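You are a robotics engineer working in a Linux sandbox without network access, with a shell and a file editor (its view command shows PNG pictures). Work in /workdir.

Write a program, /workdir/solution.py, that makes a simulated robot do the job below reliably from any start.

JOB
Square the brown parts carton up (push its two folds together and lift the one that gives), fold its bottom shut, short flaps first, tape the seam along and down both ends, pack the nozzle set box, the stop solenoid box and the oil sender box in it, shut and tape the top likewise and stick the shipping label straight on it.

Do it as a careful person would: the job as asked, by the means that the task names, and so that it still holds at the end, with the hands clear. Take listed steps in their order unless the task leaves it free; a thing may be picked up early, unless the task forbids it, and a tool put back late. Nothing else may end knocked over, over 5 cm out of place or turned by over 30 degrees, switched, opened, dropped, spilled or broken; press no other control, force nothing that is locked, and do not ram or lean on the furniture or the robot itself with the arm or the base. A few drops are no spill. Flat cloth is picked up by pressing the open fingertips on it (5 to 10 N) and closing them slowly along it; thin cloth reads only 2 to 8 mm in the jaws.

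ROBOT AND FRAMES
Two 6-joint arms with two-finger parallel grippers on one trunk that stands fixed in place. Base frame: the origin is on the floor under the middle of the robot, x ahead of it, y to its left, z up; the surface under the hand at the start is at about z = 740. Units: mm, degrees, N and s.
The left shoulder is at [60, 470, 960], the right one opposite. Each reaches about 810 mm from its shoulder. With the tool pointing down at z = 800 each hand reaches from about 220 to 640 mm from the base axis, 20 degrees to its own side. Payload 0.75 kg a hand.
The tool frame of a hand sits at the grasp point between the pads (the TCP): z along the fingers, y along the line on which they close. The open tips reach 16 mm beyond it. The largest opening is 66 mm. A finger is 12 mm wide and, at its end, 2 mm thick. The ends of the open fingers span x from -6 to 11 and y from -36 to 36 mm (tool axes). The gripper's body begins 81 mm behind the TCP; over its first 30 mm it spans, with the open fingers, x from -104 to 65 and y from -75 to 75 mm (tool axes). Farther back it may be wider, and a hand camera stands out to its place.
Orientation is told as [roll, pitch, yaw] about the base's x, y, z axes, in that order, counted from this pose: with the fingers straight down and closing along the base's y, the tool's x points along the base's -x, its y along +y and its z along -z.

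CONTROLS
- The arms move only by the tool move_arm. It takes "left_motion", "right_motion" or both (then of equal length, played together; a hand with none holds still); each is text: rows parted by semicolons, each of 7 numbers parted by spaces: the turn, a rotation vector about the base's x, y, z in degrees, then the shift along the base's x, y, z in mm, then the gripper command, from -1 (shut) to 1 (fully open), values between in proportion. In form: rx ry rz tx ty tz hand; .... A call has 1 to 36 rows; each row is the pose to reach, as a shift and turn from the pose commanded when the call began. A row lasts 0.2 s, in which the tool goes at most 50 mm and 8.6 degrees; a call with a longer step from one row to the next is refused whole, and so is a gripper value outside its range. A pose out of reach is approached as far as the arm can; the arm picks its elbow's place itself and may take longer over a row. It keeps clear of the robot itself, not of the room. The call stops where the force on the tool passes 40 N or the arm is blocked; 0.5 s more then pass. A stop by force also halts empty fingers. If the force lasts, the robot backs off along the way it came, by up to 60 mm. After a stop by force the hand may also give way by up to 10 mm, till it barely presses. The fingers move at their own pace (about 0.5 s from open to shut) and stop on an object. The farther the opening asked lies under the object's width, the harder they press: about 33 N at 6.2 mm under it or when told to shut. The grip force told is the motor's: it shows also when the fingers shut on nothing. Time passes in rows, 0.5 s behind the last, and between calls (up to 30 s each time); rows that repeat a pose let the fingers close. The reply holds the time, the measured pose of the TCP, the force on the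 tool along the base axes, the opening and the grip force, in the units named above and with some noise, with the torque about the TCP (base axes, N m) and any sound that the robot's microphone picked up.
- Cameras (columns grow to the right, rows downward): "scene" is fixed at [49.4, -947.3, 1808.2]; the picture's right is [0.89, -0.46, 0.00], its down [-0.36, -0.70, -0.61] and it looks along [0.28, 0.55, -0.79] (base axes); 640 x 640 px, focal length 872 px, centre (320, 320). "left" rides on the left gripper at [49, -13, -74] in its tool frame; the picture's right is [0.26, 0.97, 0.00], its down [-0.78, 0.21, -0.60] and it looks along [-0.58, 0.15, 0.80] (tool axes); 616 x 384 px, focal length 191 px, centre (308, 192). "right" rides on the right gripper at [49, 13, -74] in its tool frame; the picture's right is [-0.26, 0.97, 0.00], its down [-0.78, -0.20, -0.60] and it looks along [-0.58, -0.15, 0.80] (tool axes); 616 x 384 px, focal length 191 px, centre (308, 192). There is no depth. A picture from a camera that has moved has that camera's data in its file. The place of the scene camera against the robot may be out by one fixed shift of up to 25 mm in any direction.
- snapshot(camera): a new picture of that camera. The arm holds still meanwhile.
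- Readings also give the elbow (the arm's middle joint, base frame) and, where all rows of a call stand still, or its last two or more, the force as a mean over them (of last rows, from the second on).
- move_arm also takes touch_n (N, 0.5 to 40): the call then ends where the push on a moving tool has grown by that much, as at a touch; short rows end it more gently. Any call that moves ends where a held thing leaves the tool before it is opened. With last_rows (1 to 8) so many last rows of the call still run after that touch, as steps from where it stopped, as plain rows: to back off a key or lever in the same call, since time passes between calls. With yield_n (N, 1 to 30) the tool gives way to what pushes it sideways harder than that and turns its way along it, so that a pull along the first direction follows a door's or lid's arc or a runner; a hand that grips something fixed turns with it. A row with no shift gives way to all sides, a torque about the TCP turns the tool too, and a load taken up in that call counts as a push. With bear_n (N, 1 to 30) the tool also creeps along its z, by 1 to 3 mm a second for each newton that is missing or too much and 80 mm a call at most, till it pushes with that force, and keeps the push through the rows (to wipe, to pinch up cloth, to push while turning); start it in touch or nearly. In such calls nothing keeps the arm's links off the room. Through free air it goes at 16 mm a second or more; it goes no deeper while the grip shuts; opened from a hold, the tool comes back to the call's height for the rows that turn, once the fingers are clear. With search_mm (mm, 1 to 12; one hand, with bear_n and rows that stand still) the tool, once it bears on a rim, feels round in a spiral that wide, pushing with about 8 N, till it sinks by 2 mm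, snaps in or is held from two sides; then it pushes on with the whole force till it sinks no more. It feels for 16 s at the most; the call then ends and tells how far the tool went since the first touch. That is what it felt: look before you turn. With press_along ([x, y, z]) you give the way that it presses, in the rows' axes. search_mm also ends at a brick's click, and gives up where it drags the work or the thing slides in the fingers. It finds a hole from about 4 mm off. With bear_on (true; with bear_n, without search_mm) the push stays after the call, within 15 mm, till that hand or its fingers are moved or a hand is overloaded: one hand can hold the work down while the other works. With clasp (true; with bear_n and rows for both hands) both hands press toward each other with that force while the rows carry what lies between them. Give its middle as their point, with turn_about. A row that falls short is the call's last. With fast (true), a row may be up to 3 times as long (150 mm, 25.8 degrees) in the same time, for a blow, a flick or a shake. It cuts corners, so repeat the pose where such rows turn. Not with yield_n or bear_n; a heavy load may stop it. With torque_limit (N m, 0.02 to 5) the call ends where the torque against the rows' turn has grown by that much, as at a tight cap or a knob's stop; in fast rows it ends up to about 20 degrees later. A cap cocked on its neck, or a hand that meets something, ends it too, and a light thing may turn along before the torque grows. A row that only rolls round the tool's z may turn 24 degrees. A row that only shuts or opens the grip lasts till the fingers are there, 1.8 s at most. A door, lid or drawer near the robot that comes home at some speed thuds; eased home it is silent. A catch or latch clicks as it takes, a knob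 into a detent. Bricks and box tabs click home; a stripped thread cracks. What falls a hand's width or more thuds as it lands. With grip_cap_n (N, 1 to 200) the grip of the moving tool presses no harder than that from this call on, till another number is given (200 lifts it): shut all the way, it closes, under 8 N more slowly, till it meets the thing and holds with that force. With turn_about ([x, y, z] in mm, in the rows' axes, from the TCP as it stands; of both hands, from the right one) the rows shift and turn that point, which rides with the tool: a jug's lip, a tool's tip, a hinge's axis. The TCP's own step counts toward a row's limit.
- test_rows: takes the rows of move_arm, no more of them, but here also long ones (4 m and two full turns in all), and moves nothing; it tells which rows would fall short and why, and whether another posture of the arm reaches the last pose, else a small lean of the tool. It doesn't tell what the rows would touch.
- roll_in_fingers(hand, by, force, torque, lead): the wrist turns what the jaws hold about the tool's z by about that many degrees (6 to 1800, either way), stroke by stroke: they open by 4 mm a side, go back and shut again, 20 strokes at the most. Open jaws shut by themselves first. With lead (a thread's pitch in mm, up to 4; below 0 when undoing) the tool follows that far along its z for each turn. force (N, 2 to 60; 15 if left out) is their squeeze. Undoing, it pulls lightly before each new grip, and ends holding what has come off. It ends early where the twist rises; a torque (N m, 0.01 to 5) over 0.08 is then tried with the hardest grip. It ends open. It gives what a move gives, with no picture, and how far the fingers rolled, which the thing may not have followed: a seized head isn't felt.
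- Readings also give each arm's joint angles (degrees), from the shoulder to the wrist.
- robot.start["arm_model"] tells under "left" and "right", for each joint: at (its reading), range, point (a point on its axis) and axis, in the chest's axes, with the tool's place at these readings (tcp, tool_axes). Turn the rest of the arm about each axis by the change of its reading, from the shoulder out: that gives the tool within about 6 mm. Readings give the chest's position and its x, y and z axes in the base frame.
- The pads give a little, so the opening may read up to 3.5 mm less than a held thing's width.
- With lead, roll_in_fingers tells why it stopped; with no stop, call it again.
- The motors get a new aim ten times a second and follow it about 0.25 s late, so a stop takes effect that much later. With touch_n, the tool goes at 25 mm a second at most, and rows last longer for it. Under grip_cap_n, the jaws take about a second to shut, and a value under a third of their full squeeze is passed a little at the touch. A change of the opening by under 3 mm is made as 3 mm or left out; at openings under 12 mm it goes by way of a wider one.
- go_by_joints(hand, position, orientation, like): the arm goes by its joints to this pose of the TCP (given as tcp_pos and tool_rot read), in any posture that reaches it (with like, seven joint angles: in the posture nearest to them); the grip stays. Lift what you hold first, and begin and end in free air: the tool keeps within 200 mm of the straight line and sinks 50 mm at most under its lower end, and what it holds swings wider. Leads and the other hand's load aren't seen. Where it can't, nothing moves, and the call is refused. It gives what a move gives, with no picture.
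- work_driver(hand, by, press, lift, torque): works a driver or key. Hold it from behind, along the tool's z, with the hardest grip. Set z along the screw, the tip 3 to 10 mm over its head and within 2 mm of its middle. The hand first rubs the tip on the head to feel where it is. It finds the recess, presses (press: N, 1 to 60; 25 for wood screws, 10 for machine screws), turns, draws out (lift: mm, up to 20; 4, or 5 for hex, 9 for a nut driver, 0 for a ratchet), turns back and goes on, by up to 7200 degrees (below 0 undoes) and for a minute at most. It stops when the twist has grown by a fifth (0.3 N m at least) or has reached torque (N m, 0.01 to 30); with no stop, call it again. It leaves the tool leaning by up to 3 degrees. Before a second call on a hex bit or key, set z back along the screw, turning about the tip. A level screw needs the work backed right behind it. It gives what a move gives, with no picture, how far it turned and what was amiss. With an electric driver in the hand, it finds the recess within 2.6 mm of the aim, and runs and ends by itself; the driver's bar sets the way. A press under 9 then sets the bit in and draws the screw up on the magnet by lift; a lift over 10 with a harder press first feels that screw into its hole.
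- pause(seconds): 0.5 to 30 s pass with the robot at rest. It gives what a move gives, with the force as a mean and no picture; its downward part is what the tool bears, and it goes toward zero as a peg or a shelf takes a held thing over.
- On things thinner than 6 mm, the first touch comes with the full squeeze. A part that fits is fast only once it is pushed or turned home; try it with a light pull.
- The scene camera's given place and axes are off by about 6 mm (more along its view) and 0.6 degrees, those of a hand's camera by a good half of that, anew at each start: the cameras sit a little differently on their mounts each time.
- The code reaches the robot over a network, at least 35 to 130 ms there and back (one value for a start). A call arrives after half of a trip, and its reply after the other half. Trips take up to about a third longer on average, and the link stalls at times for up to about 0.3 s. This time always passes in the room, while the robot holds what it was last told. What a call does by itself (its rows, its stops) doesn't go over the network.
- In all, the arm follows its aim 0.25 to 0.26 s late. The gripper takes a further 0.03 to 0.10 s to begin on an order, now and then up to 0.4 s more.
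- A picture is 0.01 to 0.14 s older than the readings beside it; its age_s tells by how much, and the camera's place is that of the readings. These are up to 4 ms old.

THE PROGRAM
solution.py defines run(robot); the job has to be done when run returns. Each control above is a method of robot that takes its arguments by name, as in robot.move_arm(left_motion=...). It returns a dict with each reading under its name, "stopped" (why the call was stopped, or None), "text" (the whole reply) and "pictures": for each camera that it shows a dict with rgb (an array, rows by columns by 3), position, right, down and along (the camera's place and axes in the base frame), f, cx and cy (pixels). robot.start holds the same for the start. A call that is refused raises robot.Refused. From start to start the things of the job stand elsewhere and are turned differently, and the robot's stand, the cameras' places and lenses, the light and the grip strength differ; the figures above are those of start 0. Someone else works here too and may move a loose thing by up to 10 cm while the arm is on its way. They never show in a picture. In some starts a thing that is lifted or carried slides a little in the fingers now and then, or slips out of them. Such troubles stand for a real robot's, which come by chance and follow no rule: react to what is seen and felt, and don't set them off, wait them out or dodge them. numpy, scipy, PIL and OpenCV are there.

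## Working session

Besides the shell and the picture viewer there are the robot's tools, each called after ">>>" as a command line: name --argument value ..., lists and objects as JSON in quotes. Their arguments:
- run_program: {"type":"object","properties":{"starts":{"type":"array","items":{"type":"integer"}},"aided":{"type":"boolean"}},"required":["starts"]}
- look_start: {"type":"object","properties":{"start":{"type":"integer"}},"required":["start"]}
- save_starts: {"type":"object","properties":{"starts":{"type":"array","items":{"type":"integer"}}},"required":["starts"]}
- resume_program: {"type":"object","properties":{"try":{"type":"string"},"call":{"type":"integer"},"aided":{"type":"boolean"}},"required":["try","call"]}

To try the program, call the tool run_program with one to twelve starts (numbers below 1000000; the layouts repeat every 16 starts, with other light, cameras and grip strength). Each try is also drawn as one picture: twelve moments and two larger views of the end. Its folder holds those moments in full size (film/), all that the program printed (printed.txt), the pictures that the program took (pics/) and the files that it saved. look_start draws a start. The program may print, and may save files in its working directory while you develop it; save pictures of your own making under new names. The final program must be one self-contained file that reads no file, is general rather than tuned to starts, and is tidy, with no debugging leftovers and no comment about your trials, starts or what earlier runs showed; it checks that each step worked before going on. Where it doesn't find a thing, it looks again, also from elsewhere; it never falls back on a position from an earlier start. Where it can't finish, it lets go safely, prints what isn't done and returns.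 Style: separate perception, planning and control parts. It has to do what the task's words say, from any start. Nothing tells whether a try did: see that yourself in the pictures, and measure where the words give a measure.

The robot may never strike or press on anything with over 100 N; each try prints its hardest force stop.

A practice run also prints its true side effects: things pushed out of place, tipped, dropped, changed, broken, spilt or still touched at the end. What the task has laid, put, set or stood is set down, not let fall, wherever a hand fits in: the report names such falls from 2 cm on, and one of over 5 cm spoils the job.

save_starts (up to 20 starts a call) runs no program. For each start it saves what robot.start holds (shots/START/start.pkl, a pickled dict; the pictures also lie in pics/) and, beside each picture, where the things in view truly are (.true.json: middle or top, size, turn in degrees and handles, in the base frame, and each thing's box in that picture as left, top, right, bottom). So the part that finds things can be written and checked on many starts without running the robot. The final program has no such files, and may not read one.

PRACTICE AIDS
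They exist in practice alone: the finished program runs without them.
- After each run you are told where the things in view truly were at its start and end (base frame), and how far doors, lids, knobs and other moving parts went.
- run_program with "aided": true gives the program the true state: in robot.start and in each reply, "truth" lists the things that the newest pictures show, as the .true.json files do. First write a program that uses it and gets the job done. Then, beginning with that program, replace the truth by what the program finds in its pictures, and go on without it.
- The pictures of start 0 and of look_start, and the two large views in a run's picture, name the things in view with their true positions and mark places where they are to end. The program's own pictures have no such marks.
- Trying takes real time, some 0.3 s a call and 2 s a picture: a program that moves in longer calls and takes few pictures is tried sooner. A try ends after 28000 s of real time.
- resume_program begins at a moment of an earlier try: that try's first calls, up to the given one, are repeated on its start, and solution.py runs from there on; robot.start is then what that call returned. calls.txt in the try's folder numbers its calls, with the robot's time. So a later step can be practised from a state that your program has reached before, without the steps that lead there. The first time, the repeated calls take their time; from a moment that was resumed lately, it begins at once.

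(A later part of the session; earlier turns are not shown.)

>>> run_program --starts '[0,1,3,4,8,9,10,11,12,13,14,15]' --aided true

```text
start 0: the program ran to its end; ended at 14 s after 20 calls; force stops 0; side effects: none; picture: runs/072_start0/film.png
truly, at the start (base frame, mm): brown parts carton middle [366.0, -256.0, 742.0], turned -79.0 degrees; nozzle set box middle [282.0, 13.0, 756.0], turned -82.0 degrees; brown parts carton inside top [322.0, -265.0, 813.0], turned -79.0 degrees; stop solenoid box middle [376.0, 9.0, 762.0], turned -95.0 degrees; oil sender box middle [370.0, 155.0, 760.0], turned -25.0 degrees; shipping label middle [541.0, 13.0, 815.0], turned -116.0 degrees; brown parts carton back wall middle [392.0, -394.0, 751.0], turned to 178.0 degrees (shut 90.0, open 0.0); brown parts carton back top flap middle [477.0, -378.0, 751.0], turned to 0.0 degrees (shut 90.0, open 0.0); brown parts carton right top flap middle [478.0, -408.0, 744.0], turned to -0.0 degrees (shut 90.0, open 0.0); brown parts carton right wall middle [397.0, -424.0, 744.0], turned to 2.0 degrees (shut 90.0, open 0.0); brown parts carton back bottom flap middle [307.0, -410.0, 751.0], turned to 0.0 degrees (shut 90.0, open 0.0); brown parts carton right bottom flap middle [316.0, -439.0, 744.0], turned to -0.0 degrees (shut 90.0, open 0.0); brown parts carton front top flap middle [451.0, -240.0, 742.0], turned to 0.0 degrees (shut 90.0, open 0.0); blue tape gun middle [451.0, -584.0, 769.0], turned -2.0 degrees; brown parts carton left top flap middle [441.0, -211.0, 748.0], turned to 0.0 degrees (shut 90.0, open 0.0); brown parts carton left wall middle [360.0, -227.0, 748.0], turned to 2.0 degrees (shut 90.0, open 0.0)
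truly, at the end (base frame, mm): brown parts carton middle [366.0, -256.0, 742.0], turned -79.0 degrees; nozzle set box middle [282.0, 13.0, 756.0], turned -82.0 degrees; brown parts carton inside top [322.0, -265.0, 813.0], turned -79.0 degrees; stop solenoid box middle [376.0, 9.0, 762.0], turned -95.0 degrees; oil sender box middle [370.0, 155.0, 760.0], turned -25.0 degrees; shipping label middle [541.0, 13.0, 815.0], turned -116.0 degrees; brown parts carton back bottom flap middle [307.0, -410.0, 751.0], turned to 0.0 degrees (shut 90.0, open 0.0); brown parts carton right bottom flap middle [316.0, -439.0, 744.0], turned to -0.0 degrees (shut 90.0, open 0.0); brown parts carton back wall middle [392.0, -394.0, 751.0], turned to 178.0 degrees (shut 90.0, open 0.0); brown parts carton right wall middle [397.0, -424.0, 744.0], turned to 2.0 degrees (shut 90.0, open 0.0); brown parts carton front bottom flap middle [281.0, -272.0, 742.0], turned to 0.0 degrees (shut 90.0, open 0.0); brown parts carton back top flap middle [477.0, -378.0, 751.0], turned to 0.0 degrees (shut 90.0, open 0.0); brown parts carton right top flap middle [478.0, -408.0, 744.0], turned to -0.0 degrees (shut 90.0, open 0.0); brown parts carton left bottom flap middle [279.0, -242.0, 748.0], turned to 0.0 degrees (shut 90.0, open 0.0); brown parts carton left wall middle [360.0, -227.0, 748.0], turned to 2.0 degrees (shut 90.0, open 0.0); blue tape gun middle [451.0, -584.0, 769.0], turned -2.0 degrees
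truly, parts that move: brown parts carton back wall turns from 90 (shut) to 0 (open) degrees: 178 at the start, 178 to 178 on the way, 178 at the end; brown parts carton back top flap turns from 90 (shut) to 0 (open) degrees: 0 at the start, 0 to 0 on the way, 0 at the end; brown parts carton right top flap turns from 90 (shut) to 0 (open) degrees: -0 at the start, -0 to -0 on the way, -0 at the end; brown parts carton right wall turns from 90 (shut) to 0 (open) degrees: 2 at the start, 2 to 2 on the way, 2 at the end; brown parts carton back bottom flap turns from 90 (shut) to 0 (open) degrees: 0 at the start, 0 to 0 on the way, 0 at the end; brown parts carton right bottom flap turns from 90 (shut) to 0 (open) degrees: -0 at the start, -0 to -0 on the way, -0 at the end; brown parts carton front top flap turns from 90 (shut) to 0 (open) degrees: 0 at the start, 0 to 0 on the way, 0 at the end; brown parts carton left top flap turns from 90 (shut) to 0 (open) degrees: 0 at the start, 0 to 0 on the way, 0 at the end

start 1: the program ran to its end; ended at 14 s after 20 calls; force stops 0; side effects: none; picture: runs/072_start1/film.png
truly, at the start (base frame, mm): brown parts carton middle [470.0, -94.0, 742.0], turned -68.0 degrees; nozzle set box middle [361.0, 281.0, 756.0], turned -170.0 degrees; brown parts carton inside top [429.0, -111.0, 813.0], turned -68.0 degrees; stop solenoid box middle [346.0, 110.0, 762.0], turned -40.0 degrees; oil sender box middle [544.0, 86.0, 760.0], turned -159.0 degrees; shipping label middle [517.0, 198.0, 815.0], turned -91.0 degrees; label feeder middle [550.0, 197.0, 777.0], turned -91.0 degrees; brown parts carton left bottom flap middle [382.0, -97.0, 748.0], turned to 0.0 degrees (shut 90.0, open 0.0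); brown parts carton front bottom flap middle [390.0, -127.0, 742.0], turned to 0.0 degrees (shut 90.0, open 0.0); brown parts carton left wall middle [459.0, -66.0, 748.0], turned to 2.0 degrees (shut 90.0, open 0.0); brown parts carton back bottom flap middle [443.0, -256.0, 751.0], turned to 0.0 degrees (shut 90.0, open 0.0); brown parts carton left top flap middle [535.0, -35.0, 748.0], turned to 0.0 degrees (shut 90.0, open 0.0); brown parts carton right bottom flap middle [458.0, -283.0, 744.0], turned to -0.0 degrees (shut 90.0, open 0.0); brown parts carton back wall middle [523.0, -223.0, 751.0], turned to 178.0 degrees (shut 90.0, open 0.0); brown parts carton front top flap middle [550.0, -61.0, 742.0], turned to 0.0 degrees (shut 90.0, open 0.0); brown parts carton right wall middle [535.0, -251.0, 744.0], turned to 2.0 degrees (shut 90.0, open 0.0)
truly, at the end (base frame, mm): brown parts carton middle [470.0, -94.0, 742.0], turned -68.0 degrees; nozzle set box middle [361.0, 281.0, 756.0], turned -170.0 degrees; brown parts carton inside top [429.0, -111.0, 813.0], turned -68.0 degrees; stop solenoid box middle [346.0, 110.0, 762.0], turned -40.0 degrees; oil sender box middle [544.0, 86.0, 760.0], turned -159.0 degrees; shipping label middle [517.0, 198.0, 815.0], turned -91.0 degrees; label feeder middle [550.0, 197.0, 777.0], turned -91.0 degrees; brown parts carton right bottom flap middle [458.0, -283.0, 744.0], turned to -0.0 degrees (shut 90.0, open 0.0); brown parts carton back bottom flap middle [443.0, -256.0, 751.0], turned to 0.0 degrees (shut 90.0, open 0.0); blue tape gun middle [494.0, -511.0, 769.0], turned -10.0 degrees; brown parts carton right wall middle [535.0, -251.0, 744.0], turned to 2.0 degrees (shut 90.0, open 0.0); brown parts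 carton back wall middle [523.0, -223.0, 751.0], turned to 178.0 degrees (shut 90.0, open 0.0); brown parts carton front bottom flap middle [390.0, -127.0, 742.0], turned to 0.0 degrees (shut 90.0, open 0.0); brown parts carton left bottom flap middle [382.0, -97.0, 748.0], turned to 0.0 degrees (shut 90.0, open 0.0); brown parts carton left wall middle [459.0, -66.0, 748.0], turned to 2.0 degrees (shut 90.0, open 0.0); brown parts carton left top flap middle [535.0, -35.0, 748.0], turned to 0.0 degrees (shut 90.0, open 0.0)
truly, parts that move: brown parts carton left bottom flap turns from 90 (shut) to 0 (open) degrees: 0 at the start, 0 to 0 on the way, 0 at the end; brown parts carton front bottom flap turns from 90 (shut) to 0 (open) degrees: 0 at the start, 0 to 0 on the way, 0 at the end; brown parts carton left wall turns from 90 (shut) to 0 (open) degrees: 2 at the start, 2 to 2 on the way, 2 at the end; brown parts carton back bottom flap turns from 90 (shut) to 0 (open) degrees: 0 at the start, 0 to 0 on the way, 0 at the end; brown parts carton left top flap turns from 90 (shut) to 0 (open) degrees: 0 at the start, 0 to 0 on the way, 0 at the end; brown parts carton right bottom flap turns from 90 (shut) to 0 (open) degrees: -0 at the start, -0 to -0 on the way, -0 at the end; brown parts carton back wall turns from 90 (shut) to 0 (open) degrees: 178 at the start, 178 to 178 on the way, 178 at the end; brown parts carton front top flap turns from 90 (shut) to 0 (open) degrees: 0 at the start, 0 to 0 on the way, 0 at the end

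start 3: the program ran to its end; ended at 14 s after 20 calls; force stops 0; side effects: none; picture: runs/072_start3/film.png
truly, at the start (base frame, mm): brown parts carton middle [437.0, -37.0, 742.0], turned -67.0 degrees; nozzle set box middle [332.0, 293.0, 756.0], turned 116.0 degrees; brown parts carton inside top [396.0, -55.0, 813.0], turned -67.0 degrees; stop solenoid box middle [436.0, 280.0, 762.0], turned -118.0 degrees; oil sender box middle [577.0, 84.0, 760.0], turned 177.0 degrees; shipping label middle [570.0, 246.0, 815.0], turned -113.0 degrees; brown parts carton left bottom flap middle [349.0, -43.0, 748.0], turned to 0.0 degrees (shut 90.0, open 0.0); brown parts carton front bottom flap middle [357.0, -72.0, 742.0], turned to 0.0 degrees (shut 90.0, open 0.0); brown parts carton left wall middle [425.0, -10.0, 748.0], turned to 2.0 degrees (shut 90.0, open 0.0); brown parts carton back bottom flap middle [413.0, -200.0, 751.0], turned to 0.0 degrees (shut 90.0, open 0.0); brown parts carton back wall middle [492.0, -166.0, 751.0], turned to 178.0 degrees (shut 90.0, open 0.0); brown parts carton right bottom flap middle [429.0, -226.0, 744.0], turned to -0.0 degrees (shut 90.0, open 0.0); brown parts carton left top flap middle [500.0, 23.0, 748.0], turned to 0.0 degrees (shut 90.0, open 0.0); brown parts carton right wall middle [504.0, -194.0, 744.0], turned to 2.0 degrees (shut 90.0, open 0.0); brown parts carton front top flap middle [516.0, -3.0, 742.0], turned to 0.0 degrees (shut 90.0, open 0.0); brown parts carton back top flap middle [571.0, -131.0, 751.0], turned to 0.0 degrees (shut 90.0, open 0.0)
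truly, at the end (base frame, mm): brown parts carton middle [437.0, -37.0, 742.0], turned -67.0 degrees; nozzle set box middle [332.0, 293.0, 756.0], turned 116.0 degrees; brown parts carton inside top [396.0, -55.0, 813.0], turned -67.0 degrees; stop solenoid box middle [436.0, 280.0, 762.0], turned -118.0 degrees; oil sender box middle [577.0, 84.0, 760.0], turned 177.0 degrees; shipping label middle [570.0, 246.0, 815.0], turned -113.0 degrees; blue tape gun middle [439.0, -383.0, 769.0], turned -1.0 degrees; brown parts carton right bottom flap middle [429.0, -226.0, 744.0], turned to -0.0 degrees (shut 90.0, open 0.0); brown parts carton back bottom flap middle [413.0, -200.0, 751.0], turned to 0.0 degrees (shut 90.0, open 0.0); label feeder middle [601.0, 233.0, 777.0], turned -113.0 degrees; brown parts carton left wall middle [425.0, -10.0, 748.0], turned to 2.0 degrees (shut 90.0, open 0.0); brown parts carton left top flap middle [500.0, 23.0, 748.0], turned to 0.0 degrees (shut 90.0, open 0.0); brown parts carton left bottom flap middle [349.0, -43.0, 748.0], turned to 0.0 degrees (shut 90.0, open 0.0); brown parts carton right wall middle [504.0, -194.0, 744.0], turned to 2.0 degrees (shut 90.0, open 0.0); brown parts carton back wall middle [492.0, -166.0, 751.0], turned to 178.0 degrees (shut 90.0, open 0.0); brown parts carton front top flap middle [516.0, -3.0, 742.0], turned to 0.0 degrees (shut 90.0, open 0.0)
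truly, parts that move: brown parts carton left bottom flap turns from 90 (shut) to 0 (open) degrees: 0 at the start, 0 to 0 on the way, 0 at the end; brown parts carton front bottom flap turns from 90 (shut) to 0 (open) degrees: 0 at the start, 0 to 0 on the way, 0 at the end; brown parts carton left wall turns from 90 (shut) to 0 (open) degrees: 2 at the start, 2 to 2 on the way, 2 at the end; brown parts carton back bottom flap turns from 90 (shut) to 0 (open) degrees: 0 at the start, 0 to 0 on the way, 0 at the end; brown parts carton back wall turns from 90 (shut) to 0 (open) degrees: 178 at the start, 178 to 178 on the way, 178 at the end; brown parts carton right bottom flap turns from 90 (shut) to 0 (open) degrees: -0 at the start, -0 to -0 on the way, -0 at the end; brown parts carton left top flap turns from 90 (shut) to 0 (open) degrees: 0 at the start, 0 to 0 on the way, 0 at the end; brown parts carton right wall turns from 90 (shut) to 0 (open) degrees: 2 at the start, 2 to 2 on the way, 2 at the end

start 4: the program ran to its end; ended at 13 s after 20 calls; force stops 0; side effects: none; picture: runs/072_start4/film.png
truly, at the start (base frame, mm): nozzle set box middle [404.0, 92.0, 756.0], turned 170.0 degrees; brown parts carton inside top [418.0, -213.0, 813.0], turned 12.0 degrees; stop solenoid box middle [458.0, 175.0, 762.0], turned 10.0 degrees; oil sender box middle [361.0, 333.0, 760.0], turned -40.0 degrees; shipping label middle [583.0, 225.0, 815.0], turned -80.0 degrees; brown parts carton left bottom flap middle [397.0, -256.0, 748.0], turned to 0.0 degrees (shut 90.0, open 0.0); brown parts carton front bottom flap middle [427.0, -253.0, 742.0], turned to 0.0 degrees (shut 90.0, open 0.0); brown parts carton left wall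 middle [380.0, -175.0, 748.0], turned to 2.0 degrees (shut 90.0, open 0.0); brown parts carton back bottom flap middle [564.0, -225.0, 751.0], turned to 0.0 degrees (shut 90.0, open 0.0); brown parts carton back wall middle [546.0, -140.0, 751.0], turned to 178.0 degrees (shut 90.0, open 0.0); brown parts carton left top flap middle [363.0, -94.0, 748.0], turned to 0.0 degrees (shut 90.0, open 0.0); brown parts carton front top flap middle [392.0, -84.0, 742.0], turned to 0.0 degrees (shut 90.0, open 0.0); blue tape gun middle [498.0, -456.0, 769.0], turned -12.0 degrees; brown parts carton back top flap middle [528.0, -56.0, 751.0], turned to 0.0 degrees (shut 90.0, open 0.0); brown parts carton right top flap middle [559.0, -53.0, 744.0], turned to -0.0 degrees (shut 90.0, open 0.0); label feeder middle [615.0, 231.0, 777.0], turned -80.0 degrees
truly, at the end (base frame, mm): brown parts carton middle [409.0, -169.0, 742.0], turned 12.0 degrees; nozzle set box middle [404.0, 92.0, 756.0], turned 170.0 degrees; brown parts carton inside top [418.0, -213.0, 813.0], turned 12.0 degrees; stop solenoid box middle [458.0, 175.0, 762.0], turned 10.0 degrees; oil sender box middle [361.0, 333.0, 760.0], turned -40.0 degrees; shipping label middle [583.0, 225.0, 815.0], turned -80.0 degrees; brown parts carton left bottom flap middle [397.0, -256.0, 748.0], turned to 0.0 degrees (shut 90.0, open 0.0); blue tape gun middle [498.0, -456.0, 769.0], turned -12.0 degrees; brown parts carton front bottom flap middle [427.0, -253.0, 742.0], turned to 0.0 degrees (shut 90.0, open 0.0); brown parts carton left wall middle [380.0, -175.0, 748.0], turned to 2.0 degrees (shut 90.0, open 0.0); label feeder middle [615.0, 231.0, 777.0], turned -80.0 degrees; brown parts carton back bottom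 flap middle [564.0, -225.0, 751.0], turned to 0.0 degrees (shut 90.0, open 0.0); brown parts carton front top flap middle [392.0, -84.0, 742.0], turned to 0.0 degrees (shut 90.0, open 0.0); brown parts carton left top flap middle [363.0, -94.0, 748.0], turned to 0.0 degrees (shut 90.0, open 0.0); brown parts carton back top flap middle [528.0, -56.0, 751.0], turned to 0.0 degrees (shut 90.0, open 0.0); brown parts carton back wall middle [546.0, -140.0, 751.0], turned to 178.0 degrees (shut 90.0, open 0.0)
truly, parts that move: brown parts carton left bottom flap turns from 90 (shut) to 0 (open) degrees: 0 at the start, 0 to 0 on the way, 0 at the end; brown parts carton front bottom flap turns from 90 (shut) to 0 (open) degrees: 0 at the start, 0 to 0 on the way, 0 at the end; brown parts carton left wall turns from 90 (shut) to 0 (open) degrees: 2 at the start, 2 to 2 on the way, 2 at the end; brown parts carton back bottom flap turns from 90 (shut) to 0 (open) degrees: 0 at the start, 0 to 0 on the way, 0 at the end; brown parts carton back wall turns from 90 (shut) to 0 (open) degrees: 178 at the start, 178 to 178 on the way, 178 at the end; brown parts carton left top flap turns from 90 (shut) to 0 (open) degrees: 0 at the start, 0 to 0 on the way, 0 at the end; brown parts carton front top flap turns from 90 (shut) to 0 (open) degrees: 0 at the start, 0 to 0 on the way, 0 at the end; brown parts carton back top flap turns from 90 (shut) to 0 (open) degrees: 0 at the start, 0 to 0 on the way, 0 at the end

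start 8: the program ran to its end; ended at 12 s after 20 calls; force stops 0; side effects: none; picture: runs/072_start8/film.png
truly, at the start (base frame, mm): brown parts carton middle [405.0, -137.0, 742.0], turned -68.0 degrees; nozzle set box middle [410.0, 57.0, 756.0], turned 6.0 degrees; brown parts carton inside top [363.0, -153.0, 813.0], turned -68.0 degrees; stop solenoid box middle [544.0, 20.0, 762.0], turned -85.0 degrees; oil sender box middle [438.0, 201.0, 760.0], turned -141.0 degrees; shipping label middle [554.0, 155.0, 815.0], turned -80.0 degrees; brown parts carton back wall middle [457.0, -266.0, 751.0], turned to 178.0 degrees (shut 90.0, open 0.0); brown parts carton back bottom flap middle [377.0, -299.0, 751.0], turned to 0.0 degrees (shut 90.0, open 0.0); brown parts carton front bottom flap middle [324.0, -169.0, 742.0], turned to 0.0 degrees (shut 90.0, open 0.0); brown parts carton left wall middle [393.0, -109.0, 748.0], turned to 2.0 degrees (shut 90.0, open 0.0); brown parts carton back top flap middle [537.0, -234.0, 751.0], turned to 0.0 degrees (shut 90.0, open 0.0); brown parts carton left bottom flap middle [317.0, -140.0, 748.0], turned to 0.0 degrees (shut 90.0, open 0.0); brown parts carton front top flap middle [485.0, -104.0, 742.0], turned to 0.0 degrees (shut 90.0, open 0.0); brown parts carton left top flap middle [470.0, -78.0, 748.0], turned to 0.0 degrees (shut 90.0, open 0.0); blue tape gun middle [458.0, -514.0, 769.0], turned 10.0 degrees; leaflet middle [787.0, -248.0, 873.0], turned -91.0 degrees
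truly, at the end (base frame, mm): brown parts carton middle [405.0, -137.0, 742.0], turned -68.0 degrees; nozzle set box middle [410.0, 57.0, 756.0], turned 6.0 degrees; brown parts carton inside top [363.0, -153.0, 813.0], turned -68.0 degrees; stop solenoid box middle [544.0, 20.0, 762.0], turned -85.0 degrees; oil sender box middle [438.0, 201.0, 760.0], turned -141.0 degrees; shipping label middle [554.0, 155.0, 815.0], turned -80.0 degrees; brown parts carton back bottom flap middle [377.0, -299.0, 751.0], turned to 0.0 degrees (shut 90.0, open 0.0); blue tape gun middle [458.0, -514.0, 769.0], turned 10.0 degrees; brown parts carton back wall middle [457.0, -266.0, 751.0], turned to 178.0 degrees (shut 90.0, open 0.0); label feeder middle [586.0, 161.0, 777.0], turned -80.0 degrees; brown parts carton front bottom flap middle [324.0, -169.0, 742.0], turned to 0.0 degrees (shut 90.0, open 0.0); brown parts carton left bottom flap middle [317.0, -140.0, 748.0], turned to 0.0 degrees (shut 90.0, open 0.0); brown parts carton back top flap middle [537.0, -234.0, 751.0], turned to 0.0 degrees (shut 90.0, open 0.0); brown parts carton left wall middle [393.0, -109.0, 748.0], turned to 2.0 degrees (shut 90.0, open 0.0); brown parts carton left top flap middle [470.0, -78.0, 748.0], turned to 0.0 degrees (shut 90.0, open 0.0)
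truly, parts that move: brown parts carton back wall turns from 90 (shut) to 0 (open) degrees: 178 at the start, 178 to 178 on the way, 178 at the end; brown parts carton back bottom flap turns from 90 (shut) to 0 (open) degrees: 0 at the start, 0 to 0 on the way, 0 at the end; brown parts carton front bottom flap turns from 90 (shut) to 0 (open) degrees: 0 at the start, 0 to 0 on the way, 0 at the end; brown parts carton left wall turns from 90 (shut) to 0 (open) degrees: 2 at the start, 2 to 2 on the way, 2 at the end; brown parts carton back top flap turns from 90 (shut) to 0 (open) degrees: 0 at the start, 0 to 0 on the way, 0 at the end; brown parts carton left bottom flap turns from 90 (shut) to 0 (open) degrees: 0 at the start, 0 to 0 on the way, 0 at the end; brown parts carton front top flap turns from 90 (shut) to 0 (open) degrees: 0 at the start, 0 to 0 on the way, 0 at the end; brown parts carton left top flap turns from 90 (shut) to 0 (open) degrees: 0 at the start, 0 to 0 on the way, 0 at the end

start 9: the program ran to its end; ended at 13 s after 20 calls; force stops 0; side effects: none; picture: runs/072_start9/film.png
truly, at the start (base frame, mm): brown parts carton middle [313.0, -139.0, 742.0], turned -71.0 degrees; nozzle set box middle [322.0, 168.0, 756.0], turned -15.0 degrees; brown parts carton inside top [271.0, -153.0, 813.0], turned -71.0 degrees; stop solenoid box middle [381.0, 261.0, 762.0], turned -81.0 degrees; oil sender box middle [416.0, 75.0, 760.0], turned -97.0 degrees; shipping label middle [530.0, 179.0, 815.0], turned -70.0 degrees; brown parts carton back wall middle [359.0, -271.0, 751.0], turned to 178.0 degrees (shut 90.0, open 0.0); brown parts carton back top flap middle [440.0, -243.0, 751.0], turned to 0.0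 degrees (shut 90.0, open 0.0); brown parts carton left wall middle [303.0, -111.0, 748.0], turned to 2.0 degrees (shut 90.0, open 0.0); brown parts carton front top flap middle [395.0, -111.0, 742.0], turned to 0.0 degrees (shut 90.0, open 0.0); brown parts carton back bottom flap middle [277.0, -299.0, 751.0], turned to 0.0 degrees (shut 90.0, open 0.0); brown parts carton left top flap middle [381.0, -84.0, 748.0], turned to 0.0 degrees (shut 90.0, open 0.0); brown parts carton front bottom flap middle [232.0, -167.0, 742.0], turned to 0.0 degrees (shut 90.0, open 0.0); brown parts carton left bottom flap middle [225.0, -137.0, 748.0], turned to 0.0 degrees (shut 90.0, open 0.0); label feeder middle [561.0, 190.0, 777.0], turned -70.0 degrees; blue tape gun middle [473.0, -486.0, 769.0], turned -13.0 degrees
truly, at the end (base frame, mm): brown parts carton middle [313.0, -139.0, 742.0], turned -71.0 degrees; nozzle set box middle [322.0, 168.0, 756.0], turned -15.0 degrees; brown parts carton inside top [271.0, -153.0, 813.0], turned -71.0 degrees; stop solenoid box middle [381.0, 261.0, 762.0], turned -81.0 degrees; oil sender box middle [416.0, 75.0, 760.0], turned -97.0 degrees; shipping label middle [530.0, 179.0, 815.0], turned -70.0 degrees; brown parts carton back bottom flap middle [277.0, -299.0, 751.0], turned to 0.0 degrees (shut 90.0, open 0.0); brown parts carton right wall middle [368.0, -300.0, 744.0], turned to 2.0 degrees (shut 90.0, open 0.0); brown parts carton back wall middle [359.0, -271.0, 751.0], turned to 178.0 degrees (shut 90.0, open 0.0); blue tape gun middle [473.0, -486.0, 769.0], turned -13.0 degrees; brown parts carton right top flap middle [446.0, -273.0, 744.0], turned to -0.0 degrees (shut 90.0, open 0.0); label feeder middle [561.0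, 190.0, 777.0], turned -70.0 degrees; brown parts carton back top flap middle [440.0, -243.0, 751.0], turned to 0.0 degrees (shut 90.0, open 0.0); brown parts carton front bottom flap middle [232.0, -167.0, 742.0], turned to 0.0 degrees (shut 90.0, open 0.0); brown parts carton left bottom flap middle [225.0, -137.0, 748.0], turned to 0.0 degrees (shut 90.0, open 0.0); brown parts carton left wall middle [303.0, -111.0, 748.0], turned to 2.0 degrees (shut 90.0, open 0.0)
truly, parts that move: brown parts carton back wall turns from 90 (shut) to 0 (open) degrees: 178 at the start, 178 to 178 on the way, 178 at the end; brown parts carton back top flap turns from 90 (shut) to 0 (open) degrees: 0 at the start, 0 to 0 on the way, 0 at the end; brown parts carton left wall turns from 90 (shut) to 0 (open) degrees: 2 at the start, 2 to 2 on the way, 2 at the end; brown parts carton front top flap turns from 90 (shut) to 0 (open) degrees: 0 at the start, 0 to 0 on the way, 0 at the end; brown parts carton back bottom flap turns from 90 (shut) to 0 (open) degrees: 0 at the start, 0 to 0 on the way, 0 at the end; brown parts carton left top flap turns from 90 (shut) to 0 (open) degrees: 0 at the start, 0 to 0 on the way, 0 at the end; brown parts carton front bottom flap turns from 90 (shut) to 0 (open) degrees: 0 at the start, 0 to 0 on the way, 0 at the end; brown parts carton left bottom flap turns from 90 (shut) to 0 (open) degrees: 0 at the start, 0 to 0 on the way, 0 at the end

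start 10: the program ran to its end; ended at 13 s after 20 calls; force stops 0; side effects: none; picture: runs/072_start10/film.png
truly, at the start (base frame, mm): nozzle set box middle [314.0, 136.0, 756.0], turned -58.0 degrees; brown parts carton inside top [370.0, -197.0, 813.0], turned -91.0 degrees; stop solenoid box middle [366.0, 9.0, 762.0], turned 155.0 degrees; oil sender box middle [564.0, -2.0, 760.0], turned 101.0 degrees; shipping label middle [488.0, 113.0, 815.0], turned -56.0 degrees; brown parts carton back top flap middle [498.0, -339.0, 751.0], turned to 0.0 degrees (shut 90.0, open 0.0); brown parts carton back wall middle [412.0, -338.0, 751.0], turned to 178.0 degrees (shut 90.0, open 0.0); brown parts carton right top flap middle [494.0, -369.0, 744.0], turned to -0.0 degrees (shut 90.0, open 0.0); brown parts carton right wall middle [412.0, -368.0, 744.0], turned to 2.0 degrees (shut 90.0, open 0.0); blue tape gun middle [429.0, -536.0, 769.0], turned -2.0 degrees; brown parts carton back bottom flap middle [326.0, -336.0, 751.0], turned to 0.0 degrees (shut 90.0, open 0.0); brown parts carton right bottom flap middle [329.0, -366.0, 744.0], turned to -0.0 degrees (shut 90.0, open 0.0); brown parts carton front top flap middle [501.0, -199.0, 742.0], turned to 0.0 degrees (shut 90.0, open 0.0); brown parts carton left top flap middle [498.0, -169.0, 748.0], turned to 0.0 degrees (shut 90.0, open 0.0); brown parts carton left wall middle [415.0, -168.0, 748.0], turned to 2.0 degrees (shut 90.0, open 0.0); brown parts carton front bottom flap middle [328.0, -196.0, 742.0], turned to 0.0 degrees (shut 90.0, open 0.0)
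truly, at the end (base frame, mm): brown parts carton middle [415.0, -198.0, 742.0], turned -91.0 degrees; nozzle set box middle [314.0, 136.0, 756.0], turned -58.0 degrees; brown parts carton inside top [370.0, -197.0, 813.0], turned -91.0 degrees; stop solenoid box middle [366.0, 9.0, 762.0], turned 155.0 degrees; oil sender box middle [564.0, -2.0, 760.0], turned 101.0 degrees; shipping label middle [488.0, 113.0, 815.0], turned -56.0 degrees; brown parts carton right bottom flap middle [329.0, -366.0, 744.0], turned to -0.0 degrees (shut 90.0, open 0.0); brown parts carton back bottom flap middle [326.0, -336.0, 751.0], turned to 0.0 degrees (shut 90.0, open 0.0); brown parts carton right wall middle [412.0, -368.0, 744.0], turned to 2.0 degrees (shut 90.0, open 0.0); brown parts carton back wall middle [412.0, -338.0, 751.0], turned to 178.0 degrees (shut 90.0, open 0.0); blue tape gun middle [429.0, -536.0, 769.0], turned -2.0 degrees; label feeder middle [516.0, 132.0, 777.0], turned -56.0 degrees; brown parts carton right top flap middle [494.0, -369.0, 744.0], turned to -0.0 degrees (shut 90.0, open 0.0); brown parts carton back top flap middle [498.0, -339.0, 751.0], turned to 0.0 degrees (shut 90.0, open 0.0); brown parts carton front bottom flap middle [328.0, -196.0, 742.0], turned to 0.0 degrees (shut 90.0, open 0.0); brown parts carton left bottom flap middle [333.0, -166.0, 748.0], turned to 0.0 degrees (shut 90.0, open 0.0)
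truly, parts that move: brown parts carton back top flap turns from 90 (shut) to 0 (open) degrees: 0 at the start, 0 to 0 on the way, 0 at the end; brown parts carton back wall turns from 90 (shut) to 0 (open) degrees: 178 at the start, 178 to 178 on the way, 178 at the end; brown parts carton right top flap turns from 90 (shut) to 0 (open) degrees: -0 at the start, -0 to -0 on the way, -0 at the end; brown parts carton right wall turns from 90 (shut) to 0 (open) degrees: 2 at the start, 2 to 2 on the way, 2 at the end; brown parts carton back bottom flap turns from 90 (shut) to 0 (open) degrees: 0 at the start, 0 to 0 on the way, 0 at the end; brown parts carton right bottom flap turns from 90 (shut) to 0 (open) degrees: -0 at the start, -0 to -0 on the way, -0 at the end; brown parts carton front top flap turns from 90 (shut) to 0 (open) degrees: 0 at the start, 0 to 0 on the way, 0 at the end; brown parts carton left top flap turns from 90 (shut) to 0 (open) degrees: 0 at the start, 0 to 0 on the way, 0 at the end

start 11: the program ran to its end; ended at 14 s after 20 calls; force stops 0; side effects: none; picture: runs/072_start11/film.png
truly, at the start (base frame, mm): brown parts carton middle [395.0, -170.0, 742.0], turned -96.0 degrees; nozzle set box middle [367.0, 68.0, 756.0], turned 111.0 degrees; brown parts carton inside top [350.0, -166.0, 813.0], turned -96.0 degrees; stop solenoid box middle [570.0, -69.0, 762.0], turned -95.0 degrees; oil sender box middle [401.0, 187.0, 760.0], turned -180.0 degrees; shipping label middle [493.0, 115.0, 815.0], turned -82.0 degrees; brown parts carton back wall middle [380.0, -309.0, 751.0], turned to 178.0 degrees (shut 90.0, open 0.0); brown parts carton back bottom flap middle [294.0, -300.0, 751.0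], turned to 0.0 degrees (shut 90.0, open 0.0); brown parts carton right wall middle [377.0, -340.0, 744.0], turned to 2.0 degrees (shut 90.0, open 0.0); brown parts carton back top flap middle [466.0, -319.0, 751.0], turned to 0.0 degrees (shut 90.0, open 0.0); brown parts carton right bottom flap middle [295.0, -331.0, 744.0], turned to -0.0 degrees (shut 90.0, open 0.0); brown parts carton left wall middle [398.0, -140.0, 748.0], turned to 2.0 degrees (shut 90.0, open 0.0); brown parts carton right top flap middle [459.0, -348.0, 744.0], turned to -0.0 degrees (shut 90.0, open 0.0); brown parts carton front bottom flap middle [309.0, -161.0, 742.0], turned to 0.0 degrees (shut 90.0, open 0.0); brown parts carton left bottom flap middle [316.0, -132.0, 748.0], turned to 0.0 degrees (shut 90.0, open 0.0); brown parts carton front top flap middle [481.0, -180.0, 742.0], turned to 0.0 degrees (shut 90.0, open 0.0)
truly, at the end (base frame, mm): brown parts carton middle [395.0, -170.0, 742.0], turned -96.0 degrees; nozzle set box middle [367.0, 68.0, 756.0], turned 111.0 degrees; brown parts carton inside top [350.0, -166.0, 813.0], turned -96.0 degrees; stop solenoid box middle [570.0, -69.0, 762.0], turned -95.0 degrees; oil sender box middle [401.0, 187.0, 760.0], turned -180.0 degrees; shipping label middle [493.0, 115.0, 815.0], turned -82.0 degrees; brown parts carton back bottom flap middle [294.0, -300.0, 751.0], turned to 0.0 degrees (shut 90.0, open 0.0); brown parts carton back wall middle [380.0, -309.0, 751.0], turned to 178.0 degrees (shut 90.0, open 0.0); brown parts carton back top flap middle [466.0, -319.0, 751.0], turned to 0.0 degrees (shut 90.0, open 0.0); label feeder middle [526.0, 120.0, 777.0], turned -82.0 degrees; blue tape gun middle [409.0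, -612.0, 769.0], turned 0.0 degrees; brown parts carton front bottom flap middle [309.0, -161.0, 742.0], turned to 0.0 degrees (shut 90.0, open 0.0); brown parts carton left bottom flap middle [316.0, -132.0, 748.0], turned to 0.0 degrees (shut 90.0, open 0.0); brown parts carton left wall middle [398.0, -140.0, 748.0], turned to 2.0 degrees (shut 90.0, open 0.0); brown parts carton front top flap middle [481.0, -180.0, 742.0], turned to 0.0 degrees (shut 90.0, open 0.0); brown parts carton left top flap middle [480.0, -149.0, 748.0], turned to 0.0 degrees (shut 90.0, open 0.0)
truly, parts that move: brown parts carton back wall turns from 90 (shut) to 0 (open) degrees: 178 at the start, 178 to 178 on the way, 178 at the end; brown parts carton back bottom flap turns from 90 (shut) to 0 (open) degrees: 0 at the start, 0 to 0 on the way, 0 at the end; brown parts carton right wall turns from 90 (shut) to 0 (open) degrees: 2 at the start, 2 to 2 on the way, 2 at the end; brown parts carton back top flap turns from 90 (shut) to 0 (open) degrees: 0 at the start, 0 to 0 on the way, 0 at the end; brown parts carton right bottom flap turns from 90 (shut) to 0 (open) degrees: -0 at the start, -0 to -0 on the way, -0 at the end; brown parts carton left wall turns from 90 (shut) to 0 (open) degrees: 2 at the start, 2 to 2 on the way, 2 at the end; brown parts carton right top flap turns from 90 (shut) to 0 (open) degrees: -0 at the start, -0 to -0 on the way, -0 at the end; brown parts carton front bottom flap turns from 90 (shut) to 0 (open) degrees: 0 at the start, 0 to 0 on the way, 0 at the end

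start 12: the program ran to its end; ended at 13 s after 20 calls; force stops 0; side effects: none; picture: runs/072_start12/film.png
truly, at the start (base frame, mm): brown parts carton middle [381.0, -182.0, 742.0], turned -68.0 degrees; nozzle set box middle [333.0, 160.0, 756.0], turned 102.0 degrees; brown parts carton inside top [339.0, -199.0, 813.0], turned -68.0 degrees; stop solenoid box middle [358.0, 10.0, 762.0], turned -140.0 degrees; oil sender box middle [544.0, -42.0, 760.0], turned 93.0 degrees; shipping label middle [458.0, 111.0, 815.0], turned -100.0 degrees; brown parts carton back bottom flap middle [354.0, -344.0, 751.0], turned to 0.0 degrees (shut 90.0, open 0.0); brown parts carton back wall middle [434.0, -311.0, 751.0], turned to 178.0 degrees (shut 90.0, open 0.0); brown parts carton right bottom flap middle [368.0, -370.0, 744.0], turned to -0.0 degrees (shut 90.0, open 0.0); brown parts carton right wall middle [445.0, -339.0, 744.0], turned to 2.0 degrees (shut 90.0, open 0.0); brown parts carton back top flap middle [513.0, -279.0, 751.0], turned to 0.0 degrees (shut 90.0, open 0.0); brown parts carton front bottom flap middle [301.0, -214.0, 742.0], turned to 0.0 degrees (shut 90.0, open 0.0); brown parts carton right top flap middle [521.0, -308.0, 744.0], turned to -0.0 degrees (shut 90.0, open 0.0); brown parts carton left bottom flap middle [293.0, -185.0, 748.0], turned to 0.0 degrees (shut 90.0, open 0.0); brown parts carton left wall middle [369.0, -154.0, 748.0], turned to 2.0 degrees (shut 90.0, open 0.0); brown parts carton front top flap middle [461.0, -149.0, 742.0], turned to 0.0 degrees (shut 90.0, open 0.0)
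truly, at the end (base frame, mm): brown parts carton middle [381.0, -182.0, 742.0], turned -68.0 degrees; nozzle set box middle [333.0, 160.0, 756.0], turned 102.0 degrees; brown parts carton inside top [339.0, -199.0, 813.0], turned -68.0 degrees; stop solenoid box middle [358.0, 10.0, 762.0], turned -140.0 degrees; oil sender box middle [544.0, -42.0, 760.0], turned 93.0 degrees; shipping label middle [458.0, 111.0, 815.0], turned -100.0 degrees; brown parts carton back bottom flap middle [354.0, -344.0, 751.0], turned to 0.0 degrees (shut 90.0, open 0.0); brown parts carton right bottom flap middle [368.0, -370.0, 744.0], turned to -0.0 degrees (shut 90.0, open 0.0); blue tape gun middle [448.0, -523.0, 769.0], turned 31.0 degrees; brown parts carton back wall middle [434.0, -311.0, 751.0], turned to 178.0 degrees (shut 90.0, open 0.0); brown parts carton right wall middle [445.0, -339.0, 744.0], turned to 2.0 degrees (shut 90.0, open 0.0); label feeder middle [491.0, 105.0, 777.0], turned -100.0 degrees; brown parts carton front bottom flap middle [301.0, -214.0, 742.0], turned to 0.0 degrees (shut 90.0, open 0.0); brown parts carton left bottom flap middle [293.0, -185.0, 748.0], turned to 0.0 degrees (shut 90.0, open 0.0); brown parts carton right top flap middle [521.0, -308.0, 744.0], turned to -0.0 degrees (shut 90.0, open 0.0); brown parts carton back top flap middle [513.0, -279.0, 751.0], turned to 0.0 degrees (shut 90.0, open 0.0)
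truly, parts that move: brown parts carton back bottom flap turns from 90 (shut) to 0 (open) degrees: 0 at the start, 0 to 0 on the way, 0 at the end; brown parts carton back wall turns from 90 (shut) to 0 (open) degrees: 178 at the start, 178 to 178 on the way, 178 at the end; brown parts carton right bottom flap turns from 90 (shut) to 0 (open) degrees: -0 at the start, -0 to -0 on the way, -0 at the end; brown parts carton right wall turns from 90 (shut) to 0 (open) degrees: 2 at the start, 2 to 2 on the way, 2 at the end; brown parts carton back top flap turns from 90 (shut) to 0 (open) degrees: 0 at the start, 0 to 0 on the way, 0 at the end; brown parts carton front bottom flap turns from 90 (shut) to 0 (open) degrees: 0 at the start, 0 to 0 on the way, 0 at the end; brown parts carton right top flap turns from 90 (shut) to 0 (open) degrees: -0 at the start, -0 to -0 on the way, -0 at the end; brown parts carton left bottom flap turns from 90 (shut) to 0 (open) degrees: 0 at the start, 0 to 0 on the way, 0 at the end

start 13: the program ran to its end; ended at 14 s after 20 calls; force stops 0; side effects: none; picture: runs/072_start13/film.png
truly, at the start (base frame, mm): brown parts carton middle [337.0, -33.0, 742.0], turned -20.0 degrees; nozzle set box middle [323.0, 403.0, 756.0], turned 137.0 degrees; brown parts carton inside top [322.0, -75.0, 813.0], turned -20.0 degrees; stop solenoid box middle [543.0, 161.0, 762.0], turned -83.0 degrees; oil sender box middle [401.0, 122.0, 760.0], turned 15.0 degrees; shipping label middle [382.0, 253.0, 815.0], turned -98.0 degrees; label feeder middle [414.0, 249.0, 777.0], turned -98.0 degrees; brown parts carton left wall middle [309.0, -23.0, 748.0], turned to 2.0 degrees (shut 90.0, open 0.0);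 brown parts carton left bottom flap middle [281.0, -100.0, 748.0], turned to 0.0 degrees (shut 90.0, open 0.0); brown parts carton front bottom flap middle [307.0, -114.0, 742.0], turned to 0.0 degrees (shut 90.0, open 0.0); brown parts carton left top flap middle [338.0, 55.0, 748.0], turned to 0.0 degrees (shut 90.0, open 0.0); brown parts carton front top flap middle [367.0, 48.0, 742.0], turned to 0.0 degrees (shut 90.0, open 0.0); brown parts carton back wall middle [469.0, -82.0, 751.0], turned to 178.0 degrees (shut 90.0, open 0.0); brown parts carton back bottom flap middle [439.0, -163.0, 751.0], turned to 0.0 degrees (shut 90.0, open 0.0); brown parts carton back top flap middle [499.0, -1.0, 751.0], turned to 0.0 degrees (shut 90.0, open 0.0); brown parts carton right top flap middle [525.0, -15.0, 744.0], turned to -0.0 degrees (shut 90.0, open 0.0)
truly, at the end (base frame, mm): brown parts carton middle [337.0, -33.0, 742.0], turned -20.0 degrees; nozzle set box middle [323.0, 403.0, 756.0], turned 137.0 degrees; brown parts carton inside top [322.0, -75.0, 813.0], turned -20.0 degrees; stop solenoid box middle [543.0, 161.0, 762.0], turned -83.0 degrees; oil sender box middle [401.0, 122.0, 760.0], turned 15.0 degrees; shipping label middle [382.0, 253.0, 815.0], turned -98.0 degrees; label feeder middle [414.0, 249.0, 777.0], turned -98.0 degrees; blue tape gun middle [431.0, -341.0, 769.0], turned -10.0 degrees; brown parts carton left top flap middle [338.0, 55.0, 748.0], turned to 0.0 degrees (shut 90.0, open 0.0); brown parts carton front top flap middle [367.0, 48.0, 742.0], turned to 0.0 degrees (shut 90.0, open 0.0); brown parts carton left wall middle [309.0, -23.0, 748.0], turned to 2.0 degrees (shut 90.0, open 0.0); brown parts carton back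 top flap middle [499.0, -1.0, 751.0], turned to 0.0 degrees (shut 90.0, open 0.0); brown parts carton back bottom flap middle [439.0, -163.0, 751.0], turned to 0.0 degrees (shut 90.0, open 0.0); brown parts carton right bottom flap middle [468.0, -169.0, 744.0], turned to -0.0 degrees (shut 90.0, open 0.0); brown parts carton front bottom flap middle [307.0, -114.0, 742.0], turned to 0.0 degrees (shut 90.0, open 0.0); brown parts carton left bottom flap middle [281.0, -100.0, 748.0], turned to 0.0 degrees (shut 90.0, open 0.0)
truly, parts that move: brown parts carton left wall turns from 90 (shut) to 0 (open) degrees: 2 at the start, 2 to 2 on the way, 2 at the end; brown parts carton left bottom flap turns from 90 (shut) to 0 (open) degrees: 0 at the start, 0 to 0 on the way, 0 at the end; brown parts carton front bottom flap turns from 90 (shut) to 0 (open) degrees: 0 at the start, 0 to 0 on the way, 0 at the end; brown parts carton left top flap turns from 90 (shut) to 0 (open) degrees: 0 at the start, 0 to 0 on the way, 0 at the end; brown parts carton front top flap turns from 90 (shut) to 0 (open) degrees: 0 at the start, 0 to 0 on the way, 0 at the end; brown parts carton back wall turns from 90 (shut) to 0 (open) degrees: 178 at the start, 178 to 178 on the way, 178 at the end; brown parts carton back bottom flap turns from 90 (shut) to 0 (open) degrees: 0 at the start, 0 to 0 on the way, 0 at the end; brown parts carton back top flap turns from 90 (shut) to 0 (open) degrees: 0 at the start, 0 to 0 on the way, 0 at the end

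start 14: the program ran to its end; ended at 14 s after 20 calls; force stops 0; side effects: none; picture: runs/072_start14/film.png
truly, at the start (base frame, mm): brown parts carton middle [485.0, -197.0, 742.0], turned -71.0 degrees; nozzle set box middle [360.0, -23.0, 756.0], turned -163.0 degrees; brown parts carton inside top [443.0, -212.0, 813.0], turned -71.0 degrees; stop solenoid box middle [532.0, 26.0, 762.0], turned -20.0 degrees; oil sender box middle [333.0, 110.0, 760.0], turned -141.0 degrees; shipping label middle [432.0, 165.0, 815.0], turned -108.0 degrees; brown parts carton back bottom flap middle [450.0, -358.0, 751.0], turned to 0.0 degrees (shut 90.0, open 0.0); brown parts carton right bottom flap middle [464.0, -385.0, 744.0], turned to -0.0 degrees (shut 90.0, open 0.0); brown parts carton back wall middle [532.0, -329.0, 751.0], turned to 178.0 degrees (shut 90.0, open 0.0); brown parts carton right wall middle [542.0, -358.0, 744.0], turned to 2.0 degrees (shut 90.0, open 0.0); label feeder middle [463.0, 155.0, 777.0], turned -108.0 degrees; brown parts carton front bottom flap middle [404.0, -226.0, 742.0], turned to 0.0 degrees (shut 90.0, open 0.0); blue tape gun middle [469.0, -552.0, 769.0], turned 17.0 degrees; brown parts carton back top flap middle [613.0, -300.0, 751.0], turned to 0.0 degrees (shut 90.0, open 0.0); brown parts carton left bottom flap middle [397.0, -196.0, 748.0], turned to 0.0 degrees (shut 90.0, open 0.0); brown parts carton left wall middle [475.0, -169.0, 748.0], turned to 2.0 degrees (shut 90.0, open 0.0)
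truly, at the end (base frame, mm): brown parts carton middle [485.0, -197.0, 742.0], turned -71.0 degrees; nozzle set box middle [360.0, -23.0, 756.0], turned -163.0 degrees; brown parts carton inside top [443.0, -212.0, 813.0], turned -71.0 degrees; stop solenoid box middle [532.0, 26.0, 762.0], turned -20.0 degrees; oil sender box middle [333.0, 110.0, 760.0], turned -141.0 degrees; shipping label middle [432.0, 165.0, 815.0], turned -108.0 degrees; label feeder middle [463.0, 155.0, 777.0], turned -108.0 degrees; brown parts carton back bottom flap middle [450.0, -358.0, 751.0], turned to 0.0 degrees (shut 90.0, open 0.0); brown parts carton right bottom flap middle [464.0, -385.0, 744.0], turned to -0.0 degrees (shut 90.0, open 0.0); blue tape gun middle [469.0, -552.0, 769.0], turned 17.0 degrees; brown parts carton front bottom flap middle [404.0, -226.0, 742.0], turned to 0.0 degrees (shut 90.0, open 0.0); brown parts carton back wall middle [532.0, -329.0, 751.0], turned to 178.0 degrees (shut 90.0, open 0.0); brown parts carton left bottom flap middle [397.0, -196.0, 748.0], turned to 0.0 degrees (shut 90.0, open 0.0); brown parts carton right wall middle [542.0, -358.0, 744.0], turned to 2.0 degrees (shut 90.0, open 0.0); brown parts carton left wall middle [475.0, -169.0, 748.0], turned to 2.0 degrees (shut 90.0, open 0.0); brown parts carton back top flap middle [613.0, -300.0, 751.0], turned to 0.0 degrees (shut 90.0, open 0.0)
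truly, parts that move: brown parts carton back bottom flap turns from 90 (shut) to 0 (open) degrees: 0 at the start, 0 to 0 on the way, 0 at the end; brown parts carton right bottom flap turns from 90 (shut) to 0 (open) degrees: -0 at the start, -0 to -0 on the way, -0 at the end; brown parts carton back wall turns from 90 (shut) to 0 (open) degrees: 178 at the start, 178 to 178 on the way, 178 at the end; brown parts carton right wall turns from 90 (shut) to 0 (open) degrees: 2 at the start, 2 to 2 on the way, 2 at the end; brown parts carton front bottom flap turns from 90 (shut) to 0 (open) degrees: 0 at the start, 0 to 0 on the way, 0 at the end; brown parts carton back top flap turns from 90 (shut) to 0 (open) degrees: 0 at the start, 0 to 0 on the way, 0 at the end; brown parts carton left bottom flap turns from 90 (shut) to 0 (open) degrees: 0 at the start, 0 to 0 on the way, 0 at the end; brown parts carton left wall turns from 90 (shut) to 0 (open) degrees: 2 at the start, 2 to 2 on the way, 2 at the end

start 15: the program ran to its end; ended at 13 s after 20 calls; force stops 0; side effects: none; picture: runs/072_start15/film.png
truly, at the start (base frame, mm): brown parts carton middle [409.0, -259.0, 742.0], turned -85.0 degrees; nozzle set box middle [376.0, 8.0, 756.0], turned 160.0 degrees; brown parts carton inside top [365.0, -263.0, 813.0], turned -85.0 degrees; stop solenoid box middle [298.0, -121.0, 762.0], turned -98.0 degrees; oil sender box middle [360.0, 147.0, 760.0], turned 133.0 degrees; shipping label middle [523.0, 23.0, 815.0], turned -91.0 degrees; brown parts carton back wall middle [421.0, -398.0, 751.0], turned to 178.0 degrees (shut 90.0, open 0.0); brown parts carton right wall middle [424.0, -429.0, 744.0], turned to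 2.0 degrees (shut 90.0, open 0.0); brown parts carton back top flap middle [507.0, -391.0, 751.0], turned to 0.0 degrees (shut 90.0, open 0.0); brown parts carton back bottom flap middle [335.0, -406.0, 751.0], turned to 0.0 degrees (shut 90.0, open 0.0); brown parts carton right top flap middle [506.0, -421.0, 744.0], turned to -0.0 degrees (shut 90.0, open 0.0); brown parts carton right bottom flap middle [342.0, -435.0, 744.0], turned to -0.0 degrees (shut 90.0, open 0.0); label feeder middle [556.0, 22.0, 777.0], turned -91.0 degrees; brown parts carton left wall middle [407.0, -229.0, 748.0], turned to 2.0 degrees (shut 90.0, open 0.0); brown parts carton front top flap middle [495.0, -252.0, 742.0], turned to 0.0 degrees (shut 90.0, open 0.0); brown parts carton front bottom flap middle [323.0, -266.0, 742.0], turned to 0.0 degrees (shut 90.0, open 0.0)
truly, at the end (base frame, mm): brown parts carton middle [409.0, -259.0, 742.0], turned -85.0 degrees; nozzle set box middle [376.0, 8.0, 756.0], turned 160.0 degrees; brown parts carton inside top [365.0, -263.0, 813.0], turned -85.0 degrees; stop solenoid box middle [298.0, -121.0, 762.0], turned -98.0 degrees; oil sender box middle [360.0, 147.0, 760.0], turned 133.0 degrees; shipping label middle [523.0, 23.0, 815.0], turned -91.0 degrees; brown parts carton back bottom flap middle [335.0, -406.0, 751.0], turned to 0.0 degrees (shut 90.0, open 0.0); brown parts carton right bottom flap middle [342.0, -435.0, 744.0], turned to -0.0 degrees (shut 90.0, open 0.0); brown parts carton back wall middle [421.0, -398.0, 751.0], turned to 178.0 degrees (shut 90.0, open 0.0); brown parts carton right wall middle [424.0, -429.0, 744.0], turned to 2.0 degrees (shut 90.0, open 0.0); brown parts carton front bottom flap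 middle [323.0, -266.0, 742.0], turned to 0.0 degrees (shut 90.0, open 0.0); brown parts carton left bottom flap middle [325.0, -236.0, 748.0], turned to 0.0 degrees (shut 90.0, open 0.0); brown parts carton back top flap middle [507.0, -391.0, 751.0], turned to 0.0 degrees (shut 90.0, open 0.0); brown parts carton right top flap middle [506.0, -421.0, 744.0], turned to -0.0 degrees (shut 90.0, open 0.0); brown parts carton left wall middle [407.0, -229.0, 748.0], turned to 2.0 degrees (shut 90.0, open 0.0); brown parts carton front top flap middle [495.0, -252.0, 742.0], turned to 0.0 degrees (shut 90.0, open 0.0)
truly, parts that move: brown parts carton back wall turns from 90 (shut) to 0 (open) degrees: 178 at the start, 178 to 178 on the way, 178 at the end; brown parts carton right wall turns from 90 (shut) to 0 (open) degrees: 2 at the start, 2 to 2 on the way, 2 at the end; brown parts carton back top flap turns from 90 (shut) to 0 (open) degrees: 0 at the start, 0 to 0 on the way, 0 at the end; brown parts carton back bottom flap turns from 90 (shut) to 0 (open) degrees: 0 at the start, 0 to 0 on the way, 0 at the end; brown parts carton right top flap turns from 90 (shut) to 0 (open) degrees: -0 at the start, -0 to -0 on the way, -0 at the end; brown parts carton right bottom flap turns from 90 (shut) to 0 (open) degrees: -0 at the start, -0 to -0 on the way, -0 at the end; brown parts carton left wall turns from 90 (shut) to 0 (open) degrees: 2 at the start, 2 to 2 on the way, 2 at the end; brown parts carton front top flap turns from 90 (shut) to 0 (open) degrees: 0 at the start, 0 to 0 on the way, 0 at the end
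```

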